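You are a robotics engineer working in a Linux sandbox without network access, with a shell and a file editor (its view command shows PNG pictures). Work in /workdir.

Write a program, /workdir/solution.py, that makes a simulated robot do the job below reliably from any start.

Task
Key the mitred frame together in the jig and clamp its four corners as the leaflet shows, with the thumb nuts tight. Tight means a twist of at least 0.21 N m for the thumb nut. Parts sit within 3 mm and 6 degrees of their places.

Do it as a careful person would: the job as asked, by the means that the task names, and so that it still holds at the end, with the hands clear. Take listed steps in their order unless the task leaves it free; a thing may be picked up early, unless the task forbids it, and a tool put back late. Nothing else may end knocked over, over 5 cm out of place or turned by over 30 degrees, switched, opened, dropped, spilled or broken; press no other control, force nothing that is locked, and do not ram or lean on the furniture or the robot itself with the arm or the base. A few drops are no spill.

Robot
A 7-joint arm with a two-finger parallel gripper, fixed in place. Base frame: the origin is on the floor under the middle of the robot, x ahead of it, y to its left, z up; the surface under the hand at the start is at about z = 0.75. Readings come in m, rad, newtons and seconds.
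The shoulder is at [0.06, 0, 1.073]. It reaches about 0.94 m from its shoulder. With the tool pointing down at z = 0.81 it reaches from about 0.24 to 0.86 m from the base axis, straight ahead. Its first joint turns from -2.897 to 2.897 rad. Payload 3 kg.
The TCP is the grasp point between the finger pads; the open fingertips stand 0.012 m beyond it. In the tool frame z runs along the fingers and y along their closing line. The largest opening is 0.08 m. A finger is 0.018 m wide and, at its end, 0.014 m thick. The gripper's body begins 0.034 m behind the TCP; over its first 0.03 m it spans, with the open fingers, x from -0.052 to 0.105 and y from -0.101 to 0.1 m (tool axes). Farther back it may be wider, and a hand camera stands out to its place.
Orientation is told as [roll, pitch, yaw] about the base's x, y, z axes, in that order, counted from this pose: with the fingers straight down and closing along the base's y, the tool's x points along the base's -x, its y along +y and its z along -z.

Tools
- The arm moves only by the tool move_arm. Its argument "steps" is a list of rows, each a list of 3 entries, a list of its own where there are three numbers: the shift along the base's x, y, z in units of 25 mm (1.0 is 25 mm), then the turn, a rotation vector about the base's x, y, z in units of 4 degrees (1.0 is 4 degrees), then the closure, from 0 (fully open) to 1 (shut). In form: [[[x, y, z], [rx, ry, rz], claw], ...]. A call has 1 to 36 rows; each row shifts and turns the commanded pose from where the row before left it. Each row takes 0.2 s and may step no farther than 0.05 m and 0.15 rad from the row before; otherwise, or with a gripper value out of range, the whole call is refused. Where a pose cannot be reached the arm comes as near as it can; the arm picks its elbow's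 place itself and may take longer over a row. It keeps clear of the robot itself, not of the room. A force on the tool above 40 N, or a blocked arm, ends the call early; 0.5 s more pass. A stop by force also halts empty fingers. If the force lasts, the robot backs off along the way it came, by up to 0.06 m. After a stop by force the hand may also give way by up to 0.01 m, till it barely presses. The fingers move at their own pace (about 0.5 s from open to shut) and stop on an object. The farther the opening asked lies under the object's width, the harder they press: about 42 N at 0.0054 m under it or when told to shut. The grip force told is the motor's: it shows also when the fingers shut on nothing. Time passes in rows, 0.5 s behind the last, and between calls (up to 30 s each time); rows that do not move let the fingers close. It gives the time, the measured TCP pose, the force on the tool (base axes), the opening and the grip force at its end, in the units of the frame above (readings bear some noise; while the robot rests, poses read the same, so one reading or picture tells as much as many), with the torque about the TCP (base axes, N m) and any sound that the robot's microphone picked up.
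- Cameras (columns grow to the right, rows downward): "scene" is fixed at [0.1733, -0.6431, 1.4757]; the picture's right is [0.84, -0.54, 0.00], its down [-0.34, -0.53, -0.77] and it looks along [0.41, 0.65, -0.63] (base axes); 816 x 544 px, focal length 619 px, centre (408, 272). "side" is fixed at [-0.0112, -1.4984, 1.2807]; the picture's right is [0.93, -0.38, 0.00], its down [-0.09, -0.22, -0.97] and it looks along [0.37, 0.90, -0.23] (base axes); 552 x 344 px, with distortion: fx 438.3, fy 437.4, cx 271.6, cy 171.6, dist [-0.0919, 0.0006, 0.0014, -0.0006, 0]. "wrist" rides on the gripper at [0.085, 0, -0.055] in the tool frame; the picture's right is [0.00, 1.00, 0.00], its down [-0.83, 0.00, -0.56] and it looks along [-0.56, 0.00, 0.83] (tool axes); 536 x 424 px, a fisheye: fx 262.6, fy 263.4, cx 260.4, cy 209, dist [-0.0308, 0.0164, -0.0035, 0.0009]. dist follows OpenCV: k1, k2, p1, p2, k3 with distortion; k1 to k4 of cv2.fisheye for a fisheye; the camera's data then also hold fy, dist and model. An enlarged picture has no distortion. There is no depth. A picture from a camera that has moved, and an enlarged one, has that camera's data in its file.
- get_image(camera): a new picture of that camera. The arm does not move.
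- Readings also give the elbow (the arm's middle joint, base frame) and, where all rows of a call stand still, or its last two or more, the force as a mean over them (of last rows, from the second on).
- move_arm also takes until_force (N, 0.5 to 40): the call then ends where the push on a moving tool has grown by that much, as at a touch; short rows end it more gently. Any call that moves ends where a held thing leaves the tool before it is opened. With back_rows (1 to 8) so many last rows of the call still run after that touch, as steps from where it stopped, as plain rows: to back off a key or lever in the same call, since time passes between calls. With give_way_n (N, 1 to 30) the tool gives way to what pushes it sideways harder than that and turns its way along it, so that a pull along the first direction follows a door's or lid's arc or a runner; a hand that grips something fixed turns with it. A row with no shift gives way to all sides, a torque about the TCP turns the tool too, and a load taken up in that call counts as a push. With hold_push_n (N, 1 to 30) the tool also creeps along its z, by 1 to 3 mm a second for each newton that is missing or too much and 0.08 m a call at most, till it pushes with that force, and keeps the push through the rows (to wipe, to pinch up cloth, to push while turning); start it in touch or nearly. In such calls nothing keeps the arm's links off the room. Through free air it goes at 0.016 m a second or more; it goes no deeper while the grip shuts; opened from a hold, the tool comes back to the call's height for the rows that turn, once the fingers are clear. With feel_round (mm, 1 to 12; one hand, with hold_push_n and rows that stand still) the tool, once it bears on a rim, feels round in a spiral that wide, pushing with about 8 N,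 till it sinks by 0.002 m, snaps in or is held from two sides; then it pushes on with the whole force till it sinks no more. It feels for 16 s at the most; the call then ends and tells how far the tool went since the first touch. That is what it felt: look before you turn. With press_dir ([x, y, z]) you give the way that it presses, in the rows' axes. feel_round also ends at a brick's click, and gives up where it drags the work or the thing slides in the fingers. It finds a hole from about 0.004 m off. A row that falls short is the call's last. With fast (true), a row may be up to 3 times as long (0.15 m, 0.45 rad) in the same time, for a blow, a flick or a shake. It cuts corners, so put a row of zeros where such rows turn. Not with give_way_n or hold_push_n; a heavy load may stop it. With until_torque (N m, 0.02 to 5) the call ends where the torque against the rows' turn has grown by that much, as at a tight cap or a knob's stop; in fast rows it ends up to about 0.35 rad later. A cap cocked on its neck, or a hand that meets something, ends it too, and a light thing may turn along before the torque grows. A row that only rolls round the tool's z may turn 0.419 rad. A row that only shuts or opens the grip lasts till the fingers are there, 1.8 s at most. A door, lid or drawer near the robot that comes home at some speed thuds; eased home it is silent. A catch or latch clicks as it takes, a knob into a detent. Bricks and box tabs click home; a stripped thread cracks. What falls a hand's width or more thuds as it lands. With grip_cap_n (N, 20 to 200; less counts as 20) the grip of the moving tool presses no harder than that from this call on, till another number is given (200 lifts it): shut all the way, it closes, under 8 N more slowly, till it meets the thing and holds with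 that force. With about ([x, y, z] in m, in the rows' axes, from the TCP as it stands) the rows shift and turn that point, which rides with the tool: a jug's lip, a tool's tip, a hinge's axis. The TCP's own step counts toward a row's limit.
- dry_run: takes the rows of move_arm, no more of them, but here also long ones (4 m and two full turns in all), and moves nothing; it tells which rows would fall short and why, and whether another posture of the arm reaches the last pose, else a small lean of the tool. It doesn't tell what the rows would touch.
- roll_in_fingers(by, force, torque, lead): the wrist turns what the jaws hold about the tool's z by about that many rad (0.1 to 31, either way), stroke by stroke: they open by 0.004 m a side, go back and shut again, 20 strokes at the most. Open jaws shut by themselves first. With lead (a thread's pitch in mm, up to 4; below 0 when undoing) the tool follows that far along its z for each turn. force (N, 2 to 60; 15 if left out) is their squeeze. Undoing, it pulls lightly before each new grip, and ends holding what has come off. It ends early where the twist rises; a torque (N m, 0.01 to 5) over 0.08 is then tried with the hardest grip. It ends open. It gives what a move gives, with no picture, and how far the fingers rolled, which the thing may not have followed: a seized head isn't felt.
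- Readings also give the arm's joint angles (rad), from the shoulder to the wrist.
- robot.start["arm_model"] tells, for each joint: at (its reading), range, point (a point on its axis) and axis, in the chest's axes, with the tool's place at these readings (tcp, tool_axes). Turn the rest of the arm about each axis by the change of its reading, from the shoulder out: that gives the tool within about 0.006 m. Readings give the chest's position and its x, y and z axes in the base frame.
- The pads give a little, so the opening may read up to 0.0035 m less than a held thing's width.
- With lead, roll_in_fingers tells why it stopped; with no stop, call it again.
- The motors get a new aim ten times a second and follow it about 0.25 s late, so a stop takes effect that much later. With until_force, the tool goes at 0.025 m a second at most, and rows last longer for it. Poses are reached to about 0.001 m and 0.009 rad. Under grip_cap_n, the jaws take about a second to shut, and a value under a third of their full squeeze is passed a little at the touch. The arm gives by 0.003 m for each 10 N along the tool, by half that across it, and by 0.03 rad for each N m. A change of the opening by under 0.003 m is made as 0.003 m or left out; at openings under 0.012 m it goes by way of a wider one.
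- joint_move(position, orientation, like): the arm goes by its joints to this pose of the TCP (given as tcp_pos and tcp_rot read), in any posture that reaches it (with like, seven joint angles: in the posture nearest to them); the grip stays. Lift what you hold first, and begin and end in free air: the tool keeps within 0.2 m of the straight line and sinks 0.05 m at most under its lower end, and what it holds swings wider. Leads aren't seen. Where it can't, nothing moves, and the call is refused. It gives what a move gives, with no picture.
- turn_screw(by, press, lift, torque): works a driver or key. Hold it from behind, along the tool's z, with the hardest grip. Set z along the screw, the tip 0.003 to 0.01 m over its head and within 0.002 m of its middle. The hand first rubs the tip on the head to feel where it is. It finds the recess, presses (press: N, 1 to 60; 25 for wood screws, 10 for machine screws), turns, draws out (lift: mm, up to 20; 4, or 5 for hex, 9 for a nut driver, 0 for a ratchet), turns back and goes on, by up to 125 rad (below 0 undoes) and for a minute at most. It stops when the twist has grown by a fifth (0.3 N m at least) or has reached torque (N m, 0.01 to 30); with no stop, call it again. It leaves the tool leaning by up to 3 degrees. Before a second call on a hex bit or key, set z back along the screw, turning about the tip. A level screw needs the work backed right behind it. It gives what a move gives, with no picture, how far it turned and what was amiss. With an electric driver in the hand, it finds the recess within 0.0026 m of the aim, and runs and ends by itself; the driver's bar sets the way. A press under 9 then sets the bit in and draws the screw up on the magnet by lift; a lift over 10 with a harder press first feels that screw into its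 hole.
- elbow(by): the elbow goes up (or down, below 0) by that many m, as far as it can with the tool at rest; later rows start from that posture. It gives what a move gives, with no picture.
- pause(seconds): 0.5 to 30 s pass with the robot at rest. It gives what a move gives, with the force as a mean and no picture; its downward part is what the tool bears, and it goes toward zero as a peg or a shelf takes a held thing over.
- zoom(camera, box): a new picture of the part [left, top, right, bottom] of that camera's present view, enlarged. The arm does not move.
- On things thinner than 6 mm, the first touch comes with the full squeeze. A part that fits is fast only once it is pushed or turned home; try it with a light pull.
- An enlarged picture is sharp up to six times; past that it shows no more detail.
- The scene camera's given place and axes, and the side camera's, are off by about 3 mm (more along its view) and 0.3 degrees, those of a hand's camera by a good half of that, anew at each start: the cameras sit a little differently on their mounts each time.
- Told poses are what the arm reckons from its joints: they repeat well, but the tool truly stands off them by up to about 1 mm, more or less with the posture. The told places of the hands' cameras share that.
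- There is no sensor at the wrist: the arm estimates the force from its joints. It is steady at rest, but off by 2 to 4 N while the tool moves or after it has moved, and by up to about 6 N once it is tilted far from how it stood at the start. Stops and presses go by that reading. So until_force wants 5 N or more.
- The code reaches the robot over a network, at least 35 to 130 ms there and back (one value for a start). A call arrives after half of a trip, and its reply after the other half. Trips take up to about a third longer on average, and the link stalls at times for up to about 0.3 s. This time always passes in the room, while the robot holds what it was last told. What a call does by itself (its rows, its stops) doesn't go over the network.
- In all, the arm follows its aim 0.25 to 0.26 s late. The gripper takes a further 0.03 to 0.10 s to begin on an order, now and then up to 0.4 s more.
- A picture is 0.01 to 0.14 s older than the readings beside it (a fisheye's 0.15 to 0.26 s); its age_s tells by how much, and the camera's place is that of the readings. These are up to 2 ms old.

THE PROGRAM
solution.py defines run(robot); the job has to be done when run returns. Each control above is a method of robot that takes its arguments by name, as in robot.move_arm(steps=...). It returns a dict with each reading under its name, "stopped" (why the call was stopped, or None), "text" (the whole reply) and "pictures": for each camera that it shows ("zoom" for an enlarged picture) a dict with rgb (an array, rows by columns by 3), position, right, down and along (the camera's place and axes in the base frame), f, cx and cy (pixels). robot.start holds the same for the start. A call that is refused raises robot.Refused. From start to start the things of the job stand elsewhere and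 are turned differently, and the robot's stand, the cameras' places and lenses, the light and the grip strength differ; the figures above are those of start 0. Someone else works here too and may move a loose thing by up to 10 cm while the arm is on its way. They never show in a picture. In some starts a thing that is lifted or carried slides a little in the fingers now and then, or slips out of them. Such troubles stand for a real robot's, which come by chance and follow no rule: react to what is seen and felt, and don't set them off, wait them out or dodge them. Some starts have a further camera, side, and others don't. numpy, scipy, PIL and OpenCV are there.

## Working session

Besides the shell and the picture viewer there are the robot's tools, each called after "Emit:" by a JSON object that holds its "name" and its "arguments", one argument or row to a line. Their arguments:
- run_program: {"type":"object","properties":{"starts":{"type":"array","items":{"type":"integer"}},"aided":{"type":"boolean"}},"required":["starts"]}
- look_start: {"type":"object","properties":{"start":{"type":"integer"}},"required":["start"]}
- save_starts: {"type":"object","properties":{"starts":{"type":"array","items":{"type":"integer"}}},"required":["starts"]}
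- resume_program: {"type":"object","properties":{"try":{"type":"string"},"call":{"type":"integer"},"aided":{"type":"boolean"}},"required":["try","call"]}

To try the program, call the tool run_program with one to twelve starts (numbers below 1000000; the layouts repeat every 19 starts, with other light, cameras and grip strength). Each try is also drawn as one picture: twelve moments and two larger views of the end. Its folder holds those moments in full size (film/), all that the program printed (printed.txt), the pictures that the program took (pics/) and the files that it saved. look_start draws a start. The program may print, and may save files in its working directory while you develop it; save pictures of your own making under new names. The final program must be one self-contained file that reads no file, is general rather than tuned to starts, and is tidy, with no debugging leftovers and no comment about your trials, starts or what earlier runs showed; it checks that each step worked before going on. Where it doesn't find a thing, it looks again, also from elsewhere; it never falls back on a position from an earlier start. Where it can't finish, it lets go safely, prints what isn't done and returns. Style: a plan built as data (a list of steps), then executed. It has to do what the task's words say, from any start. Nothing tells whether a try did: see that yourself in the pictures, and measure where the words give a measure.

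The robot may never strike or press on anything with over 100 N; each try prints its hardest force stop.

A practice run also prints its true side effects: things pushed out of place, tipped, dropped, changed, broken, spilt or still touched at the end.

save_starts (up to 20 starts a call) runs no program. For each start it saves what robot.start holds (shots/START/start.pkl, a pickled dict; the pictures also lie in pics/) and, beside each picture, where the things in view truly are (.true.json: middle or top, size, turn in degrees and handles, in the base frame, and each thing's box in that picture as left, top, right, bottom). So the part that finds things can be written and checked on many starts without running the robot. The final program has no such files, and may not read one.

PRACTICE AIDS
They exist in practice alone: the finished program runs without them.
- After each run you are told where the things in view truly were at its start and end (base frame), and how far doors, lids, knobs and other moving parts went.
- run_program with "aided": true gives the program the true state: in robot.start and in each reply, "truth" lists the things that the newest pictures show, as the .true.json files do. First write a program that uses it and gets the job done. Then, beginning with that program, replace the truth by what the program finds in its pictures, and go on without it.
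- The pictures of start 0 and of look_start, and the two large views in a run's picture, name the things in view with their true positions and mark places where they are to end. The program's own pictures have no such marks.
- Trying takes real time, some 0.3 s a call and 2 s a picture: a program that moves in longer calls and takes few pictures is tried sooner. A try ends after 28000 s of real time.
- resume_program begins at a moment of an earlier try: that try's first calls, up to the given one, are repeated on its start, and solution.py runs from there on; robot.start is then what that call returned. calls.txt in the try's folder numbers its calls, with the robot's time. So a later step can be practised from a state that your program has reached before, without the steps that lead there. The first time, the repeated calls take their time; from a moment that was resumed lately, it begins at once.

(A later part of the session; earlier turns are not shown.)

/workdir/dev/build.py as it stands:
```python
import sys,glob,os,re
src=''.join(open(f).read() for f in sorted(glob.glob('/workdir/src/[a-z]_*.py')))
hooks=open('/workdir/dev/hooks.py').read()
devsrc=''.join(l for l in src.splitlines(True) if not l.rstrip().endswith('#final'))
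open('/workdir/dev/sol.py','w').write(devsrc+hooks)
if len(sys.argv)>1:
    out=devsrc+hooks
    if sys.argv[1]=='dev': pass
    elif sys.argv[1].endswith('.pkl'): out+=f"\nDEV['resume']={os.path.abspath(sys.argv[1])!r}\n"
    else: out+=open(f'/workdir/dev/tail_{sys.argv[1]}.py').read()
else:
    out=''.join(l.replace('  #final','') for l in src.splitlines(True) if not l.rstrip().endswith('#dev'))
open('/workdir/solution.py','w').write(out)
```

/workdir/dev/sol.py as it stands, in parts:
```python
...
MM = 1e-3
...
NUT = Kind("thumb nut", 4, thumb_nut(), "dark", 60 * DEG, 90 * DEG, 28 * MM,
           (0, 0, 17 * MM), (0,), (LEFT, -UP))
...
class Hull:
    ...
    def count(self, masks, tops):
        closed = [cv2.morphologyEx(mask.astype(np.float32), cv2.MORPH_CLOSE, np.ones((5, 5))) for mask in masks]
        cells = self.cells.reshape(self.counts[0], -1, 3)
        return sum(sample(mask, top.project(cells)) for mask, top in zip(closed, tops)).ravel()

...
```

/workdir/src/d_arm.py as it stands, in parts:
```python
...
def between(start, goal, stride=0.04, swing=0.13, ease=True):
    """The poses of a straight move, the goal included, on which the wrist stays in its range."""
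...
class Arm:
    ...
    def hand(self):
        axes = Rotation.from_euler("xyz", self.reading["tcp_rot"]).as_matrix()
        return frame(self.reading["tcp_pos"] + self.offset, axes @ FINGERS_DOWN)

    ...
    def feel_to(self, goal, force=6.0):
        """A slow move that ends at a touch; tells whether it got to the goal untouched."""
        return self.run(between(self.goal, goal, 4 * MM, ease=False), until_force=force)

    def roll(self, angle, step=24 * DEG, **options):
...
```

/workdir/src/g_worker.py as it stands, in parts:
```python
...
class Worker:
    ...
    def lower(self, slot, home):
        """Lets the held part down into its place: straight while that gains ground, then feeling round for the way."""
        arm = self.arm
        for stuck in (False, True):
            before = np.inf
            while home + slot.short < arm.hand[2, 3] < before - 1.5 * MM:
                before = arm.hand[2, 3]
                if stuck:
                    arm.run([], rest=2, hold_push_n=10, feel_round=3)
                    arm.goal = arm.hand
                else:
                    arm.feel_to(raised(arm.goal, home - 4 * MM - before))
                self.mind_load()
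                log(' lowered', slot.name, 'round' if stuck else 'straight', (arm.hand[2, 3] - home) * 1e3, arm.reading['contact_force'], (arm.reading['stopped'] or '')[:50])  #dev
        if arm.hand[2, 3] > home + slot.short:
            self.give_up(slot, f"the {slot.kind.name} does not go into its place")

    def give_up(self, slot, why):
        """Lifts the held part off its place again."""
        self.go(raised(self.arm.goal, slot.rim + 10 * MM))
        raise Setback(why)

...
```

Emit:
{"name": "run_program", "arguments": {
  "starts": [247,248,249,250,251,252]
}}

```text
start 247: the program ran to its end; ended at 1218 s after 781 calls; force stops 0; side effects: none; picture: runs/057_start247/film.png
truly, at the start (base frame, m): long mitred moulding middle [0.689, 0.378, 0.759], turned -178.0 degrees; short mitred moulding middle [0.673, 0.509, 0.759], turned -1.0 degrees; long mitred moulding middle [0.53, 0.446, 0.759], turned 0.0 degrees; short mitred moulding middle [0.542, 0.643, 0.759], turned -60.0 degrees; butterfly key middle [0.785, -0.172, 0.764], turned -18.0 degrees; corner hold-down middle [0.466, 0.051, 0.765], turned 53.0 degrees; butterfly key middle [0.694, -0.059, 0.764], turned -19.0 degrees; corner hold-down middle [0.632, -0.181, 0.765], turned -99.0 degrees; butterfly key middle [0.617, -0.291, 0.764], turned 16.0 degrees; corner hold-down middle [0.825, -0.299, 0.765], turned 36.0 degrees; butterfly key middle [0.566, -0.36, 0.764], turned -126.0 degrees; corner hold-down middle [0.365, -0.149, 0.765], turned 28.0 degrees; thumb nut middle [0.689, -0.278, 0.759], turned 9.0 degrees; thumb nut middle [0.714, -0.143, 0.759], turned 171.0 degrees; thumb nut middle [0.545, -0.077, 0.759], turned 111.0 degrees; thumb nut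 middle [0.476, -0.19, 0.759], turned 15.0 degrees
truly, at the end (base frame, m): 
fit the far right butterfly key: the butterfly key slipped out of the fingers
Done.

start 248: the program ran to its end; ended at 1175 s after 757 calls; force stops 1, the hardest at 40 N; side effects: none; picture: runs/057_start248/film.png
truly, at the start (base frame, m): long mitred moulding middle [0.712, 0.22, 0.759], turned -2.0 degrees; short mitred moulding middle [0.656, 0.408, 0.759], turned 1.0 degrees; long mitred moulding middle [0.702, 0.279, 0.759], turned 1.0 degrees; short mitred moulding middle [0.684, 0.524, 0.759], turned -2.0 degrees; butterfly key middle [0.62, -0.351, 0.764], turned 71.0 degrees; corner hold-down middle [0.781, -0.235, 0.765], turned -118.0 degrees; butterfly key middle [0.807, -0.364, 0.764], turned 13.0 degrees; corner hold-down middle [0.551, -0.381, 0.765], turned 15.0 degrees; butterfly key middle [0.473, -0.133, 0.764], turned -162.0 degrees; corner hold-down middle [0.676, -0.457, 0.765], turned -131.0 degrees; butterfly key middle [0.657, -0.22, 0.764], turned 177.0 degrees; corner hold-down middle [0.357, -0.109, 0.765], turned -168.0 degrees; thumb nut middle [0.591, -0.247, 0.759], turned -154.0 degrees; thumb nut middle [0.494, -0.226, 0.759], turned -16.0 degrees; thumb nut middle [0.671, -0.267, 0.759], turned -132.0 degrees; thumb nut middle [0.747, -0.384, 0.759], turned -173.0 degrees
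truly, at the end (base frame, m): long mitred moulding middle [0.737, 0.0, 0.777], turned 90.0 degrees; short mitred moulding middle [0.664, 0.102, 0.777], turned -180.0 degrees; long mitred moulding middle [0.593, 0.0, 0.777], turned -90.0 degrees; short mitred moulding middle [0.665, -0.102, 0.777], turned 0.0 degrees; butterfly key middle [0.738, -0.102, 0.782], turned 45.0 degrees; corner hold-down middle [0.764, 0.129, 0.783], turned -135.0 degrees; butterfly key middle [0.593, -0.102, 0.782], turned 135.0 degrees; corner hold-down middle [0.566, 0.129, 0.783], turned -45.0 degrees; butterfly key middle [0.592, 0.102, 0.782], turned 46.0 degrees; corner hold-down middle [0.764, -0.13, 0.783], turned 135.0 degrees; butterfly key middle [0.736, 0.102, 0.782], turned -44.0 degrees; corner hold-down middle [0.565, -0.129, 0.783], turned 45.0 degrees; thumb nut middle [0.771, -0.136, 0.807], turned -114.0 degrees; thumb nut middle [0.559, 0.136, 0.807], turned 92.0 degrees; thumb nut middle [0.771, 0.136, 0.807], turned 25.0 degrees; thumb nut middle [0.559, -0.136, 0.807], turned -63.0 degrees
Done.

start 249: the program ran to its end; ended at 1326 s after 852 calls; force stops 0; side effects: none; picture: runs/057_start249/film.png
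truly, at the start (base frame, m): long mitred moulding middle [0.7, 0.322, 0.759], turned 174.0 degrees; short mitred moulding middle [0.679, 0.472, 0.759], turned 1.0 degrees; long mitred moulding middle [0.646, 0.39, 0.759], turned 0.0 degrees; short mitred moulding middle [0.489, 0.547, 0.759], turned 43.0 degrees; butterfly key middle [0.839, 0.175, 0.764], turned 146.0 degrees; corner hold-down middle [0.616, -0.434, 0.765], turned -113.0 degrees; butterfly key middle [0.616, -0.333, 0.764], turned 65.0 degrees; corner hold-down middle [0.457, 0.054, 0.765], turned -118.0 degrees; butterfly key middle [0.847, -0.014, 0.764], turned 33.0 degrees; corner hold-down middle [0.47, -0.172, 0.765], turned 142.0 degrees; butterfly key middle [0.504, -0.293, 0.764], turned 2.0 degrees; corner hold-down middle [0.9, -0.197, 0.765], turned -91.0 degrees; thumb nut middle [0.763, -0.168, 0.759], turned -151.0 degrees; thumb nut middle [0.716, -0.248, 0.759], turned 83.0 degrees; thumb nut middle [0.888, -0.279, 0.759], turned -75.0 degrees; thumb nut middle [0.391, -0.255, 0.759], turned 24.0 degrees
truly, at the end (base frame, m): long mitred moulding middle [0.737, 0.1, 0.777], turned 90.0 degrees; short mitred moulding middle [0.666, 0.202, 0.777], turned -180.0 degrees; long mitred moulding middle [0.593, 0.1, 0.777], turned -90.0 degrees; short mitred moulding middle [0.665, -0.002, 0.777], turned 0.0 degrees; butterfly key middle [0.593, -0.002, 0.782], turned 136.0 degrees; corner hold-down middle [0.764, 0.23, 0.783], turned -135.0 degrees; butterfly key middle [0.738, 0.202, 0.782], turned 134.0 degrees; corner hold-down middle [0.565, 0.229, 0.783], turned -45.0 degrees; butterfly key middle [0.594, 0.202, 0.782], turned -135.0 degrees; corner hold-down middle [0.764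, -0.028, 0.783], turned 135.0 degrees; butterfly key middle [0.737, -0.001, 0.782], turned 46.0 degrees; corner hold-down middle [0.567, -0.029, 0.783], turned 45.0 degrees; thumb nut middle [0.771, -0.036, 0.807], turned 24.0 degrees; thumb nut middle [0.771, 0.236, 0.807], turned -128.0 degrees; thumb nut middle [0.559, -0.036, 0.807], turned 22.0 degrees; thumb nut middle [0.559, 0.236, 0.807], turned 167.0 degrees
fit the far right hold-down: the hold-down slipped out of the fingers
Done.

start 250: the program ran to its end; ended at 1251 s after 803 calls; force stops 0; side effects: none; picture: runs/057_start250/film.png
truly, at the start (base frame, m): long mitred moulding middle [0.625, 0.273, 0.759], turned -175.0 degrees; short mitred moulding middle [0.727, 0.431, 0.759], turned -6.0 degrees; long mitred moulding middle [0.638, 0.341, 0.759], turned 0.0 degrees; short mitred moulding middle [0.569, 0.563, 0.759], turned 66.0 degrees; butterfly key middle [0.714, -0.229, 0.764], turned 1.0 degrees; corner hold-down middle [0.553, -0.18, 0.765], turned 65.0 degrees; butterfly key middle [0.829, -0.221, 0.764], turned 136.0 degrees; corner hold-down middle [0.557, -0.392, 0.765], turned 44.0 degrees; butterfly key middle [0.75, -0.381, 0.764], turned 11.0 degrees; corner hold-down middle [0.43, -0.218, 0.765], turned 103.0 degrees; butterfly key middle [0.702, -0.306, 0.764], turned -124.0 degrees; corner hold-down middle [0.846, -0.411, 0.765], turned -72.0 degrees; thumb nut middle [0.532, -0.272, 0.759], turned 58.0 degrees; thumb nut middle [0.656, -0.365, 0.759], turned -91.0 degrees; thumb nut middle [0.705, -0.18, 0.759], turned 10.0 degrees; thumb nut middle [0.888, -0.277, 0.759], turned 115.0 degrees
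truly, at the end (base frame, m): long mitred moulding middle [0.593, 0.05, 0.777], turned -90.0 degrees; short mitred moulding middle [0.665, -0.052, 0.777], turned 0.0 degrees; long mitred moulding middle [0.737, 0.05, 0.777], turned 90.0 degrees; short mitred moulding middle [0.665, 0.152, 0.777], turned -180.0 degrees; butterfly key middle [0.738, -0.052, 0.782], turned 46.0 degrees; corner hold-down middle [0.765, -0.079, 0.783], turned 135.0 degrees; butterfly key middle [0.593, -0.052, 0.782], turned 135.0 degrees; corner hold-down middle [0.566, 0.179, 0.783], turned -45.0 degrees; butterfly key middle [0.593, 0.151, 0.782], turned -134.0 degrees; corner hold-down middle [0.764, 0.179, 0.783], turned -134.0 degrees; butterfly key middle [0.737, 0.152, 0.782], turned -45.0 degrees; corner hold-down middle [0.566, -0.08, 0.783], turned 45.0 degrees; thumb nut middle [0.771, -0.086, 0.807], turned -164.0 degrees; thumb nut middle [0.771, 0.186, 0.807], turned 37.0 degrees; thumb nut middle [0.559, 0.186, 0.807], turned 159.0 degrees; thumb nut middle [0.559, -0.086, 0.807], turned -178.0 degrees
fit the far long moulding: the long moulding is not where it was
Done.

start 251: the program ran to its end; ended at 1219 s after 768 calls; force stops 0; side effects: none; picture: runs/057_start251/film.png
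truly, at the start (base frame, m): long mitred moulding middle [0.537, 0.259, 0.759], turned 180.0 degrees; short mitred moulding middle [0.665, 0.41, 0.759], turned 0.0 degrees; long mitred moulding middle [0.603, 0.345, 0.759], turned 5.0 degrees; short mitred moulding middle [0.61, 0.549, 0.759], turned 67.0 degrees; butterfly key middle [0.652, -0.307, 0.764], turned -126.0 degrees; corner hold-down middle [0.763, -0.44, 0.765], turned -24.0 degrees; butterfly key middle [0.626, -0.379, 0.764], turned -13.0 degrees; corner hold-down middle [0.556, -0.235, 0.765], turned -134.0 degrees; butterfly key middle [0.87, -0.234, 0.764], turned 7.0 degrees; corner hold-down middle [0.433, 0.031, 0.765], turned 87.0 degrees; butterfly key middle [0.785, -0.248, 0.764], turned 164.0 degrees; corner hold-down middle [0.329, -0.212, 0.765], turned 38.0 degrees; thumb nut middle [0.466, -0.145, 0.759], turned -37.0 degrees; thumb nut middle [0.685, -0.19, 0.759], turned 86.0 degrees; thumb nut middle [0.563, -0.319, 0.759], turned 175.0 degrees; thumb nut middle [0.447, -0.248, 0.759], turned -173.0 degrees
truly, at the end (base frame, m): long mitred moulding middle [0.593, 0.05, 0.777], turned -90.0 degrees; short mitred moulding middle [0.664, -0.052, 0.777], turned 0.0 degrees; long mitred moulding middle [0.737, 0.051, 0.777], turned 90.0 degrees; short mitred moulding middle [0.664, 0.152, 0.777], turned 180.0 degrees; butterfly key middle [0.737, -0.051, 0.782], turned -135.0 degrees; corner hold-down middle [0.566, -0.08, 0.783], turned 45.0 degrees; butterfly key middle [0.592, 0.152, 0.782], turned -135.0 degrees; corner hold-down middle [0.764, 0.179, 0.783], turned -135.0 degrees; butterfly key middle [0.592, -0.052, 0.782], turned 135.0 degrees; corner hold-down middle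 [0.765, -0.079, 0.783], turned 135.0 degrees; butterfly key middle [0.737, 0.152, 0.782], turned 135.0 degrees; corner hold-down middle [0.566, 0.179, 0.783], turned -45.0 degrees; thumb nut middle [0.771, -0.086, 0.807], turned 67.0 degrees; thumb nut middle [0.771, 0.186, 0.807], turned -83.0 degrees; thumb nut middle [0.559, 0.186, 0.807], turned -15.0 degrees; thumb nut middle [0.559, -0.086, 0.807], turned -46.0 degrees
Done.

start 252: the program ran to its end; ended at 1477 s after 954 calls; force stops 1, the hardest at 41 N; side effects: none; picture: runs/057_start252/film.png
truly, at the start (base frame, m): long mitred moulding middle [0.582, 0.221, 0.759], turned -2.0 degrees; short mitred moulding middle [0.698, 0.398, 0.759], turned -6.0 degrees; long mitred moulding middle [0.636, 0.285, 0.759], turned 2.0 degrees; short mitred moulding middle [0.699, 0.535, 0.759], turned 148.0 degrees; butterfly key middle [0.74, -0.223, 0.764], turned -146.0 degrees; corner hold-down middle [0.454, -0.339, 0.765], turned -164.0 degrees; butterfly key middle [0.697, -0.407, 0.764], turned 122.0 degrees; corner hold-down middle [0.48, -0.241, 0.765], turned -2.0 degrees; butterfly key middle [0.587, -0.233, 0.764], turned 132.0 degrees; corner hold-down middle [0.679, -0.353, 0.765], turned -1.0 degrees; butterfly key middle [0.524, -0.293, 0.764], turned 9.0 degrees; corner hold-down middle [0.865, -0.285, 0.765], turned -68.0 degrees; thumb nut middle [0.637, -0.241, 0.759], turned -63.0 degrees; thumb nut middle [0.465, -0.021, 0.759], turned 132.0 degrees; thumb nut middle [0.751, -0.398, 0.759], turned -137.0 degrees; thumb nut middle [0.629, -0.408, 0.759], turned 175.0 degrees
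truly, at the end (base frame, m): long mitred moulding middle [0.593, -0.001, 0.777], turned -90.0 degrees; short mitred moulding middle [0.665, 0.102, 0.777], turned -180.0 degrees; long mitred moulding middle [0.737, 0.0, 0.777], turned 90.0 degrees; short mitred moulding middle [0.665, -0.103, 0.777], turned 0.0 degrees; butterfly key middle [0.737, 0.102, 0.782], turned -45.0 degrees; corner hold-down middle [0.764, 0.129, 0.783], turned -135.0 degrees; butterfly key middle [0.593, -0.103, 0.782], turned 135.0 degrees; corner hold-down middle [0.565, 0.129, 0.783], turned -46.0 degrees; butterfly key middle [0.737, -0.102, 0.782], turned -135.0 degrees; corner hold-down middle [0.763, -0.13, 0.783], turned 135.0 degrees; butterfly key middle [0.593, 0.101, 0.782], turned -135.0 degrees; corner hold-down middle [0.567, -0.13, 0.783], turned 45.0 degrees; thumb nut middle [0.771, 0.136, 0.807], turned 73.0 degrees; thumb nut middle [0.771, -0.136, 0.807], turned -120.0 degrees; thumb nut middle [0.559, -0.136, 0.807], turned -48.0 degrees; thumb nut middle [0.559, 0.136, 0.807], turned -16.0 degrees
fit the right short moulding: the short moulding slipped out of the fingers
fit the near left hold-down: the hold-down does not go into its place
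screw on the far right thumb nut: the thumb nut is not where it was
screw on the far right thumb nut: a move ended early (stopped in row 3: the force on the tool passed its limit at 41 N (the readings are from after the stop); the commanded pose is now the measured one)
Done.
```

```bash
cd /workdir && for s in 248 252; do echo "== $s"; grep -a -B6 -A5 "STOPPED.*limit" runs/057_start$s/log.txt | cut -c1-210; done; echo; echo "== lowerings not done at first touch"; for s in 247 248 249 250 251 252; do grep -a " lowered" runs/057_start$s/log.txt | awk -v s=$s '{k=""; for(i=3;i<=NF;i++){ if($i=="straight"||$i=="round"){m=$i; d=$(i+1); break} k=k" "$i}; if(k!=p){ if(n>1) print s, t, p, l; l=""; n=0; t=$1}; l=l" "substr(m,1,1) sprintf("%.1f",d); n++; p=k} END{if(n>1) print s,t,p,l}'; done
```

```text
== 248
 402.9  check near left hold-down jig 0.82 part 0.93 [0.29 0.67 0.00|-0.0 0.0 -5.4]
 402.9 checkpoint 311 fit the near right hold-down real 446.637
 409.6   still hold-down 0.950 0.287
 409.6 pin hold-down 1.000 [0.04 0.11 0.00|0.0 0.0 -1.1]
 413.8   still hold-down 0.965 0.117
 418.4 picked hold-down q3 -0.407 [0.3563,-0.108,0.765] up [0.,0.,1.] lean [-0.0368,0.1706,0.] askew [0.,0.,0.] reach 0.032 w 39.800 40.000 open 52.000 err [-0.1675,-0.4303,-0.1187] [-0.6, -0.2, 1.5] 42.700
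 424.9 STOPPED stopped in row 11: the force on the tool passed its limit at 40 N (the readings are from after the stop); the commanded pose is now the measured one [0.3694,-0.1183,0.7721] [-0.6, -0.9, 4.9]
 424.9 put down hold-down [0.3775,-0.1243,0.75] up [0.,0.,1.] lean [0.1159,0.1299,0.] 0.166
 441.3 unwound [0.46,-0.46,-0.63,2.54,-0.31,1.01,-0.16] [-0.2,-0.37,0.01,2.54,0.01,0.97,-0.41]
 446.6   option hold-down 0.95 [-0.0011,-0.0022,1.] True
 446.6 make out hold-down 0.946 [0.3692,-0.1194,0.765] up [-0.0011,-0.0022,1.]
 450.1   still hold-down 0.965 0.303
== 252
 837.0  sight jig 0.65 [-0.04 0.03 -0.00|-0.0 0.0 0.0]
 837.0   miss 0.409 [-0.27,-0.25,0.15,0.,0.,2.48]
 839.1  lowered far right thumb nut straight 12.155 [0.4, 0.1, 0.9] stopped in row 3: the force on the tool changed by
 840.2  lowered far right thumb nut straight 12.055 [0.2, 0.0, 0.9] stopped in row 3: the force on the tool changed by
 845.5  lowered far right thumb nut round 9.355 [0.5, -0.6, 0.4] stopped in row 2: it sank and bears again, or is h
 850.0  lowered far right thumb nut round 9.355 [1.9, -2.4, -0.3] stopped in row 2: it sank and bears again, or is h
 851.3 STOPPED stopped in row 3: the force on the tool passed its limit at 41 N (the readings are from after the stop); the commanded pose is now the measured one [0.7711,-0.1353,0.8261] [2.0, -2.4, -1.6]
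 851.3 SETBACK screw on the far right thumb nut a move ended early (stopped in row 3: the force on the tool passed its limit at 41 N (the readings are from after the stop); the commanded pose is now the measure
 851.3  held 0.60 thumb nut [2.50 0.22 0.41|-0.1 1.5 1.3] w 26.900
 851.3   slid? 0.94 [0.66 0.26 2.02|-0.2 -3.6 1.5]
 851.3   slid? 0.94 [0.39 0.26 2.26|-0.1 -15.4 1.9]
 851.3   slid? 0.63 [-2.39 0.20 5.24|-0.1 -166.2 -0.4]

== lowerings not done at first touch
247 76.5  far long moulding  s2.5 s1.8
247 286.3  near left butterfly key  s17.7 s0.4
247 374.5  far left hold-down  s19.5 s19.4 r-0.5
249 122.5  left short moulding  s3.1 s2.2 r-0.2
249 377.4  far left hold-down  s19.9 s19.9 r-0.1
249 459.2  near left hold-down  s19.9 s19.9 r-0.2
249 1163.2  near right thumb nut  s10.1 s10.1 r7.6
250 192.5  right short moulding  s2.2 s2.2 r-0.2
250 223.9  far left butterfly key  s16.7 s-0.4
250 248.7  far right butterfly key  s15.4 s-0.8
250 275.8  near left butterfly key  s18.2 s17.8 r0.4
251 83.0  far long moulding  s4.7 s4.4 r-1.0
251 149.4  left short moulding  s17.6 s14.7 s11.0 s11.0 r-0.1
251 232.2  far right butterfly key  s17.6 s17.5 r-0.5
252 139.1  left short moulding  s17.2 s0.1
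252 254.5  right short moulding  s5.1 s0.1
252 447.6  near left hold-down  s3.6 s3.6 r3.1 s19.8 s19.2 r-0.0
252 839.1  far right thumb nut  s12.2 s12.1 r9.4 r9.4
252 1047.5  near left thumb nut  s9.2 s9.1 r7.0
```

View /workdir/runs/057_start247/film.png

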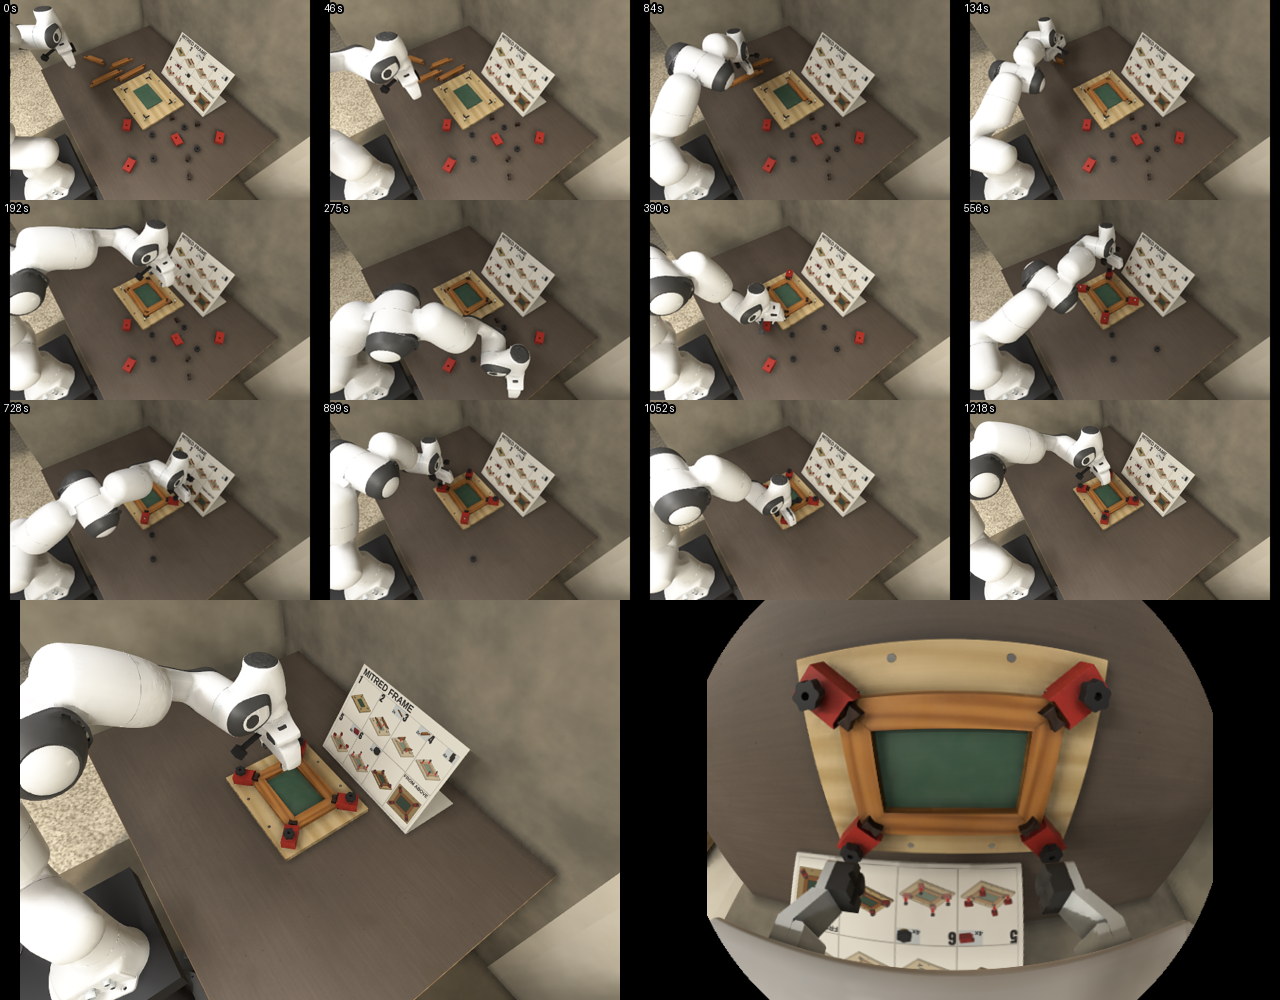

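```bash
cd /workdir && awk '$2>416 && $2<430' runs/057_start248/calls.txt; grep -n "^def free_spot" -A 32 /tmp/final_047.py | cut -d- -f2-; grep -a "put down" runs/0[45]*/log.txt | cut -c1-170 | tail -20
```

```text
318 417.4 s move_arm
319 418.4 s move_arm
320 422.1 s move_arm
321 424.9 s move_arm
322 426.2 s move_arm
323 427.6 s move_arm
1464:def free_spot(bench, held, width, near):
    """A pose for a held part, near a pose of the hand, where it is easy to grip again; None if there is none."""
    kind, hold = held.kind, inverse(held.pose)
    lying, obstacles = resting(kind.shape, best_up(kind, hold, width)[0], STILL, TABLE), bench.obstacles()
    spots = grid(np.arange(0.37, 0.7, 0.03), bench.jig[1, 3] + span(0.48, 0.03), [0])
    spots = spots[np.linalg.norm(spots, axis=1) < 0.69]
    for pose in held.tried:
        spots = spots[np.linalg.norm(spots[:, :2] - pose[:2, 3], axis=1) > 0.1]
    room = cKDTree(obstacles[:, :2]).query(spots[:, :2])[0] - min(kind.shape.radius, 0.06)
    order = np.argsort(np.linalg.norm(spots[:, :2] - near[:2, 3], axis=1) - 10 * np.minimum(room, 0.045))
    for spot in spots[order[:60]]:
        poses = [flat(*spot, yaw) @ lying for yaw in span(np.pi, 20 * DEG)]
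        for pose in sorted(poses, key=lambda pose: abs(roll_of(pose @ hold) - roll_of(near))):
            hands = [pose @ hold, *(hand_pose(pose[:3, 3] + UP * 0.02, yaw_of(pose) + kind.closing + side)
                                    for side in (-np.pi / 2, np.pi / 2))]
            if (min(ease_of(hand) for hand in hands) > 0.7 and gap(obstacles, pose, kind.shape.extents[None]) > 0.022
                    and gap(obstacles, hands[0], hand_boxes(FULL_OPENING)) > 6 * MM):
                return pose
    return None


def vantage(hand, obstacles):
    """The pose, moved towards the middle of the arm's range as far as is needed to take it safely."""
    way = [0.5, 0, TABLE + 0.3] - hand[:3, 3]
    poses = (shifted(hand, way * share) for share in np.linspace(0, 1, 25))
    safe = (pose for pose in poses if ease_of(pose) > 0.3 and room_for(obstacles, pose, FULL_OPENING) > 0.02)
    return next(safe, None)


def at_height(hand, z):
    return raised(hand, max(0, z - hand[2, 3]))


runs/057_start247/log.txt:1209.3 checkpoint 777 put down what is held real 1242.605
runs/057_start248/log.txt: 267.3 put down butterfly key [0.52,-0.298,0.75] up [0.,0.,1.] lean [-0.524,-0.0015,0.] -0.234
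runs/057_start248/log.txt: 424.9 put down hold-down [0.3775,-0.1243,0.75] up [0.,0.,1.] lean [0.1159,0.1299,0.] 0.166
runs/057_start248/log.txt:1166.6 checkpoint 753 put down what is held real 1198.601
runs/057_start249/log.txt: 229.7 put down butterfly key [0.67,-0.1416,0.75] up [0.,0.,1.] lean [0.119,-0.3302,0.] 0.143
runs/057_start249/log.txt: 300.7 put down butterfly key [0.58,0.3384,0.75] up [0.,0.,1.] lean [-0.3001,-0.1742,0.] -0.757
runs/057_start249/log.txt: 490.1 put down hold-down [0.6417,-0.1619,0.75] up [0.,0.,1.] lean [-0.0594,-0.3429,0.] -0.357
runs/057_start249/log.txt:1120.6 put down thumb nut [0.64,-0.2316,0.75] up [0.,0.,1.] lean [-0.3302,-0.4018,0.] -0.157
runs/057_start249/log.txt:1317.9 checkpoint 848 put down what is held real 1383.874
runs/057_start250/log.txt: 308.2 put down butterfly key [0.64,-0.2497,0.75] up [0.,0.,1.] lean [0.1657,-0.0536,0.] -0.049
runs/057_start250/log.txt: 454.2 put down hold-down [0.5483,-0.39,0.75] up [0.,0.,1.] lean [-0.6809,-0.1179,0.] -0.149
runs/057_start250/log.txt:1043.8 put down thumb nut [0.64,-0.2497,0.75] up [0.,0.,1.] lean [-0.3335,-0.4015,0.] 0.351
runs/057_start250/log.txt:1243.1 checkpoint 799 put down what is held real 1256.287
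runs/057_start251/log.txt: 292.9 put down butterfly key [0.55,-0.399,0.75] up [0.,0.,1.] lean [-0.1828,-0.4868,0.] 0.243
runs/057_start251/log.txt: 454.0 put down hold-down [0.5151,-0.4205,0.75] up [0.,0.,1.] lean [-0.2988,-0.1724,0.] 0.143
runs/057_start251/log.txt:1210.6 checkpoint 764 put down what is held real 1233.292
runs/057_start252/log.txt: 203.3 put down short moulding [0.52,0.4503,0.75] up [0.,0.,1.] lean [-0.2102,-0.5732,0.] 1.224
runs/057_start252/log.txt: 522.2 put down hold-down [0.5483,-0.29,0.75] up [0.,0.,1.] lean [-0.7739,-0.1432,0.] -0.686
runs/057_start252/log.txt:1234.8 put down thumb nut [0.61,-0.2997,0.75] up [0.,0.,1.] lean [-0.172,0.0325,0.] 0.414
runs/057_start252/log.txt:1469.0 checkpoint 950 put down what is held real 1547.562
```

```bash
cd /workdir && cat > solution.py <<'EOF'
def show(n, r):
    print(n, r['time_s'], r['tcp_pos'], r['tcp_rot'], r['contact_force'], r['joint angles'], r['gripper_width'], (r['stopped'] or '')[:70])
def run(robot):
    Z = [0,0,0]
    show('A', robot.start)
    for n in (7, 1, 1, 1, 1):
        r = robot.move_arm(steps=[[[0,0,-41/11/25],Z,1.0]]*n, until_force=6)
        show('B', r)
        if r['stopped']: break
EOF
```

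```text
(no output)
```

Emit:
{"name": "resume_program", "arguments": {
  "try": "057_start248",
  "call": 320
}}

```text
start 248: the program ran to its end; ended at 427 s after 4 calls; force stops 1, the hardest at 40 N; side effects: mf clamp3 is still touched; picture: runs/058_start248/film.png
truly, at the start (base frame, m): long mitred moulding middle [0.712, 0.22, 0.759], turned -2.0 degrees; short mitred moulding middle [0.656, 0.408, 0.759], turned 1.0 degrees; long mitred moulding middle [0.702, 0.279, 0.759], turned 1.0 degrees; short mitred moulding middle [0.684, 0.524, 0.759], turned -2.0 degrees; butterfly key middle [0.62, -0.351, 0.764], turned 71.0 degrees; corner hold-down middle [0.781, -0.235, 0.765], turned -118.0 degrees; butterfly key middle [0.807, -0.364, 0.764], turned 13.0 degrees; corner hold-down middle [0.551, -0.381, 0.765], turned 15.0 degrees; butterfly key middle [0.473, -0.133, 0.764], turned -162.0 degrees; corner hold-down middle [0.676, -0.457, 0.765], turned -131.0 degrees; butterfly key middle [0.657, -0.22, 0.764], turned 177.0 degrees; corner hold-down middle [0.357, -0.109, 0.765], turned -168.0 degrees; thumb nut middle [0.591, -0.247, 0.759], turned -154.0 degrees; thumb nut middle [0.494, -0.226, 0.759], turned -16.0 degrees; thumb nut middle [0.671, -0.267, 0.759], turned -132.0 degrees; thumb nut middle [0.747, -0.384, 0.759], turned -173.0 degrees
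truly, at the end (base frame, m): long mitred moulding middle [0.737, 0.0, 0.777], turned 90.0 degrees; short mitred moulding middle [0.664, 0.102, 0.777], turned -180.0 degrees; long mitred moulding middle [0.593, 0.0, 0.777], turned -90.0 degrees; short mitred moulding middle [0.665, -0.102, 0.777], turned 0.0 degrees; butterfly key middle [0.738, -0.102, 0.782], turned 45.0 degrees; corner hold-down middle [0.764, 0.129, 0.783], turned -135.0 degrees; butterfly key middle [0.593, -0.102, 0.782], turned 135.0 degrees; corner hold-down middle [0.566, 0.129, 0.783], turned -45.0 degrees; butterfly key middle [0.592, 0.102, 0.782], turned 46.0 degrees; corner hold-down middle [0.764, -0.13, 0.783], turned 135.0 degrees; butterfly key middle [0.736, 0.102, 0.782], turned -44.0 degrees; corner hold-down middle [0.37, -0.12, 0.765], turned 140.0 degrees; thumb nut middle [0.591, -0.247, 0.759], turned -154.0 degrees; thumb nut middle [0.494, -0.226, 0.759], turned -16.0 degrees; thumb nut middle [0.671, -0.267, 0.759], turned -132.0 degrees; thumb nut middle [0.747, -0.384, 0.759], turned -173.0 degrees
A 422.1 [0.3697, -0.1192, 0.8068] [0.005, 0.173, -0.697] [0.7, -0.7, 0.1] [0.192, 0.106, -0.52, 2.813, 0.305, 0.41, 0.077] 0.0398 
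B 424.1 [0.3696, -0.1187, 0.7813] [0.007, 0.173, -0.696] [-0.5, -0.1, 1.3] [0.195, 0.225, -0.468, 2.78, 0.527, 0.36, -0.086] 0.0398 
B 424.9 [0.3703, -0.119, 0.778] [0.007, 0.173, -0.696] [0.3, -0.4, 0.7] [0.183, 0.239, -0.452, 2.775, 0.55, 0.354, -0.103] 0.0398 
B 425.8 [0.3704, -0.1187, 0.7744] [0.007, 0.173, -0.696] [0.4, -0.6, 1.0] [0.173, 0.255, -0.435, 2.768, 0.572, 0.347, -0.12] 0.0398 
B 426.8 [0.3705, -0.1189, 0.7725] [0.007, 0.173, -0.696] [-0.1, -0.5, 0.6] [0.168, 0.262, -0.426, 2.766, 0.583, 0.344, -0.127] 0.0398 stopped in row 1: the force on the tool passed its limit at 40 N (the
```

```bash
cd /workdir && cat > solution.py <<'EOF'
def show(n, r):
    print(n, r['tcp_pos'], r['contact_force'], r['joint angles'][3:6], (r['stopped'] or '')[:60])
def run(robot):
    Z = [0,0,0]
    r = robot.start
    for x in (0.385, 0.40, 0.415, 0.43, 0.46, 0.37, 0.355):
        p = r['tcp_pos']
        r = robot.move_arm(steps=[[[0, 0, (0.8068-p[2])/0.025],Z,1.0]] + [[[(x-p[0])/0.025/3, 0, 0],Z,1.0]]*3 + [[Z,Z,1.0]]*2)
        r = robot.move_arm(steps=[[[0,0,-41/11/25],Z,1.0]]*11, until_force=6)
        show(x, r)
EOF
```

```text
(no output)
```

Emit:
{"name": "resume_program", "arguments": {
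  "try": "057_start248",
  "call": 320
}}

```text
start 248: the program ran to its end; ended at 455 s after 14 calls; force stops 3, the hardest at 40 N; side effects: mf clamp3 is still touched; picture: runs/059_start248/film.png
truly, at the start (base frame, m): long mitred moulding middle [0.712, 0.22, 0.759], turned -2.0 degrees; short mitred moulding middle [0.656, 0.408, 0.759], turned 1.0 degrees; long mitred moulding middle [0.702, 0.279, 0.759], turned 1.0 degrees; short mitred moulding middle [0.684, 0.524, 0.759], turned -2.0 degrees; butterfly key middle [0.62, -0.351, 0.764], turned 71.0 degrees; corner hold-down middle [0.781, -0.235, 0.765], turned -118.0 degrees; butterfly key middle [0.807, -0.364, 0.764], turned 13.0 degrees; corner hold-down middle [0.551, -0.381, 0.765], turned 15.0 degrees; butterfly key middle [0.473, -0.133, 0.764], turned -162.0 degrees; corner hold-down middle [0.676, -0.457, 0.765], turned -131.0 degrees; butterfly key middle [0.657, -0.22, 0.764], turned 177.0 degrees; corner hold-down middle [0.357, -0.109, 0.765], turned -168.0 degrees; thumb nut middle [0.591, -0.247, 0.759], turned -154.0 degrees; thumb nut middle [0.494, -0.226, 0.759], turned -16.0 degrees; thumb nut middle [0.671, -0.267, 0.759], turned -132.0 degrees; thumb nut middle [0.747, -0.384, 0.759], turned -173.0 degrees
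truly, at the end (base frame, m): long mitred moulding middle [0.737, 0.0, 0.777], turned 90.0 degrees; short mitred moulding middle [0.664, 0.102, 0.777], turned -180.0 degrees; long mitred moulding middle [0.593, 0.0, 0.777], turned -90.0 degrees; short mitred moulding middle [0.665, -0.102, 0.777], turned 0.0 degrees; butterfly key middle [0.738, -0.102, 0.782], turned 45.0 degrees; corner hold-down middle [0.764, 0.129, 0.783], turned -135.0 degrees; butterfly key middle [0.593, -0.102, 0.782], turned 135.0 degrees; corner hold-down middle [0.566, 0.129, 0.783], turned -45.0 degrees; butterfly key middle [0.592, 0.102, 0.782], turned 46.0 degrees; corner hold-down middle [0.764, -0.13, 0.783], turned 135.0 degrees; butterfly key middle [0.736, 0.102, 0.782], turned -44.0 degrees; corner hold-down middle [0.354, -0.12, 0.765], turned 140.0 degrees; thumb nut middle [0.591, -0.247, 0.759], turned -154.0 degrees; thumb nut middle [0.494, -0.226, 0.759], turned -16.0 degrees; thumb nut middle [0.671, -0.267, 0.759], turned -132.0 degrees; thumb nut middle [0.747, -0.384, 0.759], turned -173.0 degrees
0.385 [0.3853, -0.119, 0.7725] [-0.5, -1.0, 3.0] [2.724, 0.576, 0.367] stopped in row 11: the force on the tool passed its limit at
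0.4 [0.3997, -0.1189, 0.7723] [0.4, -0.7, 0.9] [2.684, 0.567, 0.389] stopped in row 11: the force on the tool changed by as much 
0.415 [0.4152, -0.1193, 0.7723] [0.4, -0.4, 3.0] [2.641, 0.56, 0.41] stopped in row 11: the force on the tool changed by as much 
0.43 [0.4299, -0.1187, 0.7724] [-0.4, -0.3, 1.4] [2.599, 0.548, 0.435] stopped in row 11: the force on the tool changed by as much 
0.46 [0.4602, -0.119, 0.7726] [-0.1, -1.0, 1.2] [2.51, 0.532, 0.48] stopped in row 11: the force on the tool passed its limit at
0.37 [0.3704, -0.1191, 0.7722] [0.5, 0.1, 2.2] [2.768, 0.571, 0.34] stopped in row 11: the force on the tool changed by as much 
0.355 [0.3541, -0.1187, 0.7721] [0.7, -0.8, 0.6] [2.81, 0.586, 0.316] stopped in row 11: the force on the tool passed its limit at
```

```bash
cd /workdir && cat > solution.py <<'EOF'
def show(n, r):
    print(n, r['tcp_pos'], r['contact_force'], (r['stopped'] or '')[:52])
def run(robot):
    Z = [0,0,0]
    r = robot.start
    for x in (0.385, 0.40, 0.415, 0.43, 0.46, 0.37, 0.355, 0.385, 0.46, 0.355, 0.34, 0.37):
        p = r['tcp_pos']
        r = robot.move_arm(steps=[[[0, 0, (0.8068-p[2])/0.025],Z,1.0]] + [[[(x-p[0])/0.025/3, 0, 0],Z,1.0]]*3 + [[Z,Z,1.0]]*2)
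        u = -41/21/25
        r = robot.move_arm(steps=[[[0,0,u],Z,1.0]] + [[[0,0,2*u],Z,1.0]]*7 + [[[0,0,u],Z,1.0]]*6, until_force=6)
        show(x, r)
EOF
```

```text
(no output)
```

Emit:
{"name": "resume_program", "arguments": {
  "try": "057_start248",
  "call": 320
}}

```text
start 248: the program ran to its end; ended at 482 s after 24 calls; force stops 2, the hardest at 40 N; side effects: mf clamp3 is still touched; picture: runs/060_start248/film.png
truly, at the start (base frame, m): long mitred moulding middle [0.712, 0.22, 0.759], turned -2.0 degrees; short mitred moulding middle [0.656, 0.408, 0.759], turned 1.0 degrees; long mitred moulding middle [0.702, 0.279, 0.759], turned 1.0 degrees; short mitred moulding middle [0.684, 0.524, 0.759], turned -2.0 degrees; butterfly key middle [0.62, -0.351, 0.764], turned 71.0 degrees; corner hold-down middle [0.781, -0.235, 0.765], turned -118.0 degrees; butterfly key middle [0.807, -0.364, 0.764], turned 13.0 degrees; corner hold-down middle [0.551, -0.381, 0.765], turned 15.0 degrees; butterfly key middle [0.473, -0.133, 0.764], turned -162.0 degrees; corner hold-down middle [0.676, -0.457, 0.765], turned -131.0 degrees; butterfly key middle [0.657, -0.22, 0.764], turned 177.0 degrees; corner hold-down middle [0.357, -0.109, 0.765], turned -168.0 degrees; thumb nut middle [0.591, -0.247, 0.759], turned -154.0 degrees; thumb nut middle [0.494, -0.226, 0.759], turned -16.0 degrees; thumb nut middle [0.671, -0.267, 0.759], turned -132.0 degrees; thumb nut middle [0.747, -0.384, 0.759], turned -173.0 degrees
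truly, at the end (base frame, m): long mitred moulding middle [0.737, 0.0, 0.777], turned 90.0 degrees; short mitred moulding middle [0.664, 0.102, 0.777], turned -180.0 degrees; long mitred moulding middle [0.593, 0.0, 0.777], turned -90.0 degrees; short mitred moulding middle [0.665, -0.102, 0.777], turned 0.0 degrees; butterfly key middle [0.738, -0.102, 0.782], turned 45.0 degrees; corner hold-down middle [0.764, 0.129, 0.783], turned -135.0 degrees; butterfly key middle [0.593, -0.102, 0.782], turned 135.0 degrees; corner hold-down middle [0.566, 0.129, 0.783], turned -45.0 degrees; butterfly key middle [0.592, 0.102, 0.782], turned 46.0 degrees; corner hold-down middle [0.764, -0.13, 0.783], turned 135.0 degrees; butterfly key middle [0.736, 0.102, 0.782], turned -44.0 degrees; corner hold-down middle [0.37, -0.12, 0.765], turned 140.0 degrees; thumb nut middle [0.591, -0.247, 0.759], turned -154.0 degrees; thumb nut middle [0.494, -0.226, 0.759], turned -16.0 degrees; thumb nut middle [0.671, -0.267, 0.759], turned -132.0 degrees; thumb nut middle [0.747, -0.384, 0.759], turned -173.0 degrees
0.385 [0.3853, -0.1194, 0.7725] [0.1, -0.5, 2.5] stopped in row 13: the force on the tool changed by 
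0.4 [0.4002, -0.1191, 0.7724] [0.4, 0.8, 1.4] stopped in row 13: the force on the tool changed by 
0.415 [0.4153, -0.119, 0.7723] [1.0, 0.0, 2.3] stopped in row 13: the force on the tool changed by 
0.43 [0.4293, -0.1194, 0.7724] [-0.6, 0.5, 2.3] stopped in row 13: the force on the tool changed by 
0.46 [0.4601, -0.1192, 0.7723] [-0.1, 0.0, 1.9] stopped in row 12: the force on the tool changed by 
0.37 [0.3706, -0.1191, 0.7722] [0.4, -0.5, 1.1] stopped in row 13: the force on the tool changed by 
0.355 [0.3543, -0.1193, 0.7723] [-0.5, -0.7, 0.8] stopped in row 13: the force on the tool passed its 
0.385 [0.3852, -0.1192, 0.7722] [0.8, -0.1, 2.0] stopped in row 13: the force on the tool changed by 
0.46 [0.4599, -0.1191, 0.7723] [1.4, -0.2, 2.4] stopped in row 13: the force on the tool changed by 
0.355 [0.3549, -0.119, 0.7723] [0.1, 0.0, 1.2] stopped in row 13: the force on the tool changed by 
0.34 [0.3395, -0.1189, 0.7723] [1.1, 0.1, 2.0] stopped in row 13: the force on the tool changed by 
0.37 [0.3709, -0.1188, 0.7723] [1.2, -0.6, 1.5] stopped in row 13: the force on the tool passed its
```

```bash
cd /workdir && python3 - <<'EOF'
def sub(p, a, b):
    s=open(p).read(); assert s.count(a)==1, (p, a, s.count(a)); open(p,'w').write(s.replace(a,b))
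sub('/workdir/src/d_arm.py', '''        """A slow move that ends at a touch; tells whether it got to the goal untouched."""
        return self.run(between(self.goal, goal, 4 * MM, ease=False), until_force=force)
''', '''        """A slow move, slowest near the goal, that ends at a touch; tells whether it got there untouched."""
        way = between(self.goal, goal, 1.25 * MM, ease=False)
        return self.run([*reversed(way[-11::-3]), *way[-10:]], until_force=force)
''')
sub('/workdir/src/g_worker.py', '''        if arm.hand[2, 3] > home + slot.short:
            self.give_up(''', '''        if arm.hand[2, 3] > home + slot.short and slot.kind is not NUT:    # a nut is tried by a pull, once turned
            self.give_up(''')
for n in (1,3,10,11,12,13,14,33):
    way=list(range(1,n+1)); print(n,[*reversed(way[-11::-3]), *way[-10:]])
EOF
python3 dev/build.py && awk 'length>120' solution.py | wc -l && grep -n "feel_to" solution.py; python3 dev/build.py dev
```

```text
1 [1]
3 [1, 2, 3]
10 [1, 2, 3, 4, 5, 6, 7, 8, 9, 10]
11 [1, 2, 3, 4, 5, 6, 7, 8, 9, 10, 11]
12 [2, 3, 4, 5, 6, 7, 8, 9, 10, 11, 12]
13 [3, 4, 5, 6, 7, 8, 9, 10, 11, 12, 13]
14 [1, 4, 5, 6, 7, 8, 9, 10, 11, 12, 13, 14]
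33 [2, 5, 8, 11, 14, 17, 20, 23, 24, 25, 26, 27, 28, 29, 30, 31, 32, 33]
0
938:    def feel_to(self, goal, force=6.0):
1575:        if not self.arm.feel_to(hand, 7):
1707:        arm.feel_to(raised(pose @ hold, -6 * MM))
1724:        if not arm.feel_to(raised(hand, -8 * MM)):
1819:                    arm.feel_to(raised(arm.goal, home - 4 * MM - before))
1946:            self.arm.feel_to(raised(self.arm.goal, TABLE - self.arm.goal[2, 3]))
```

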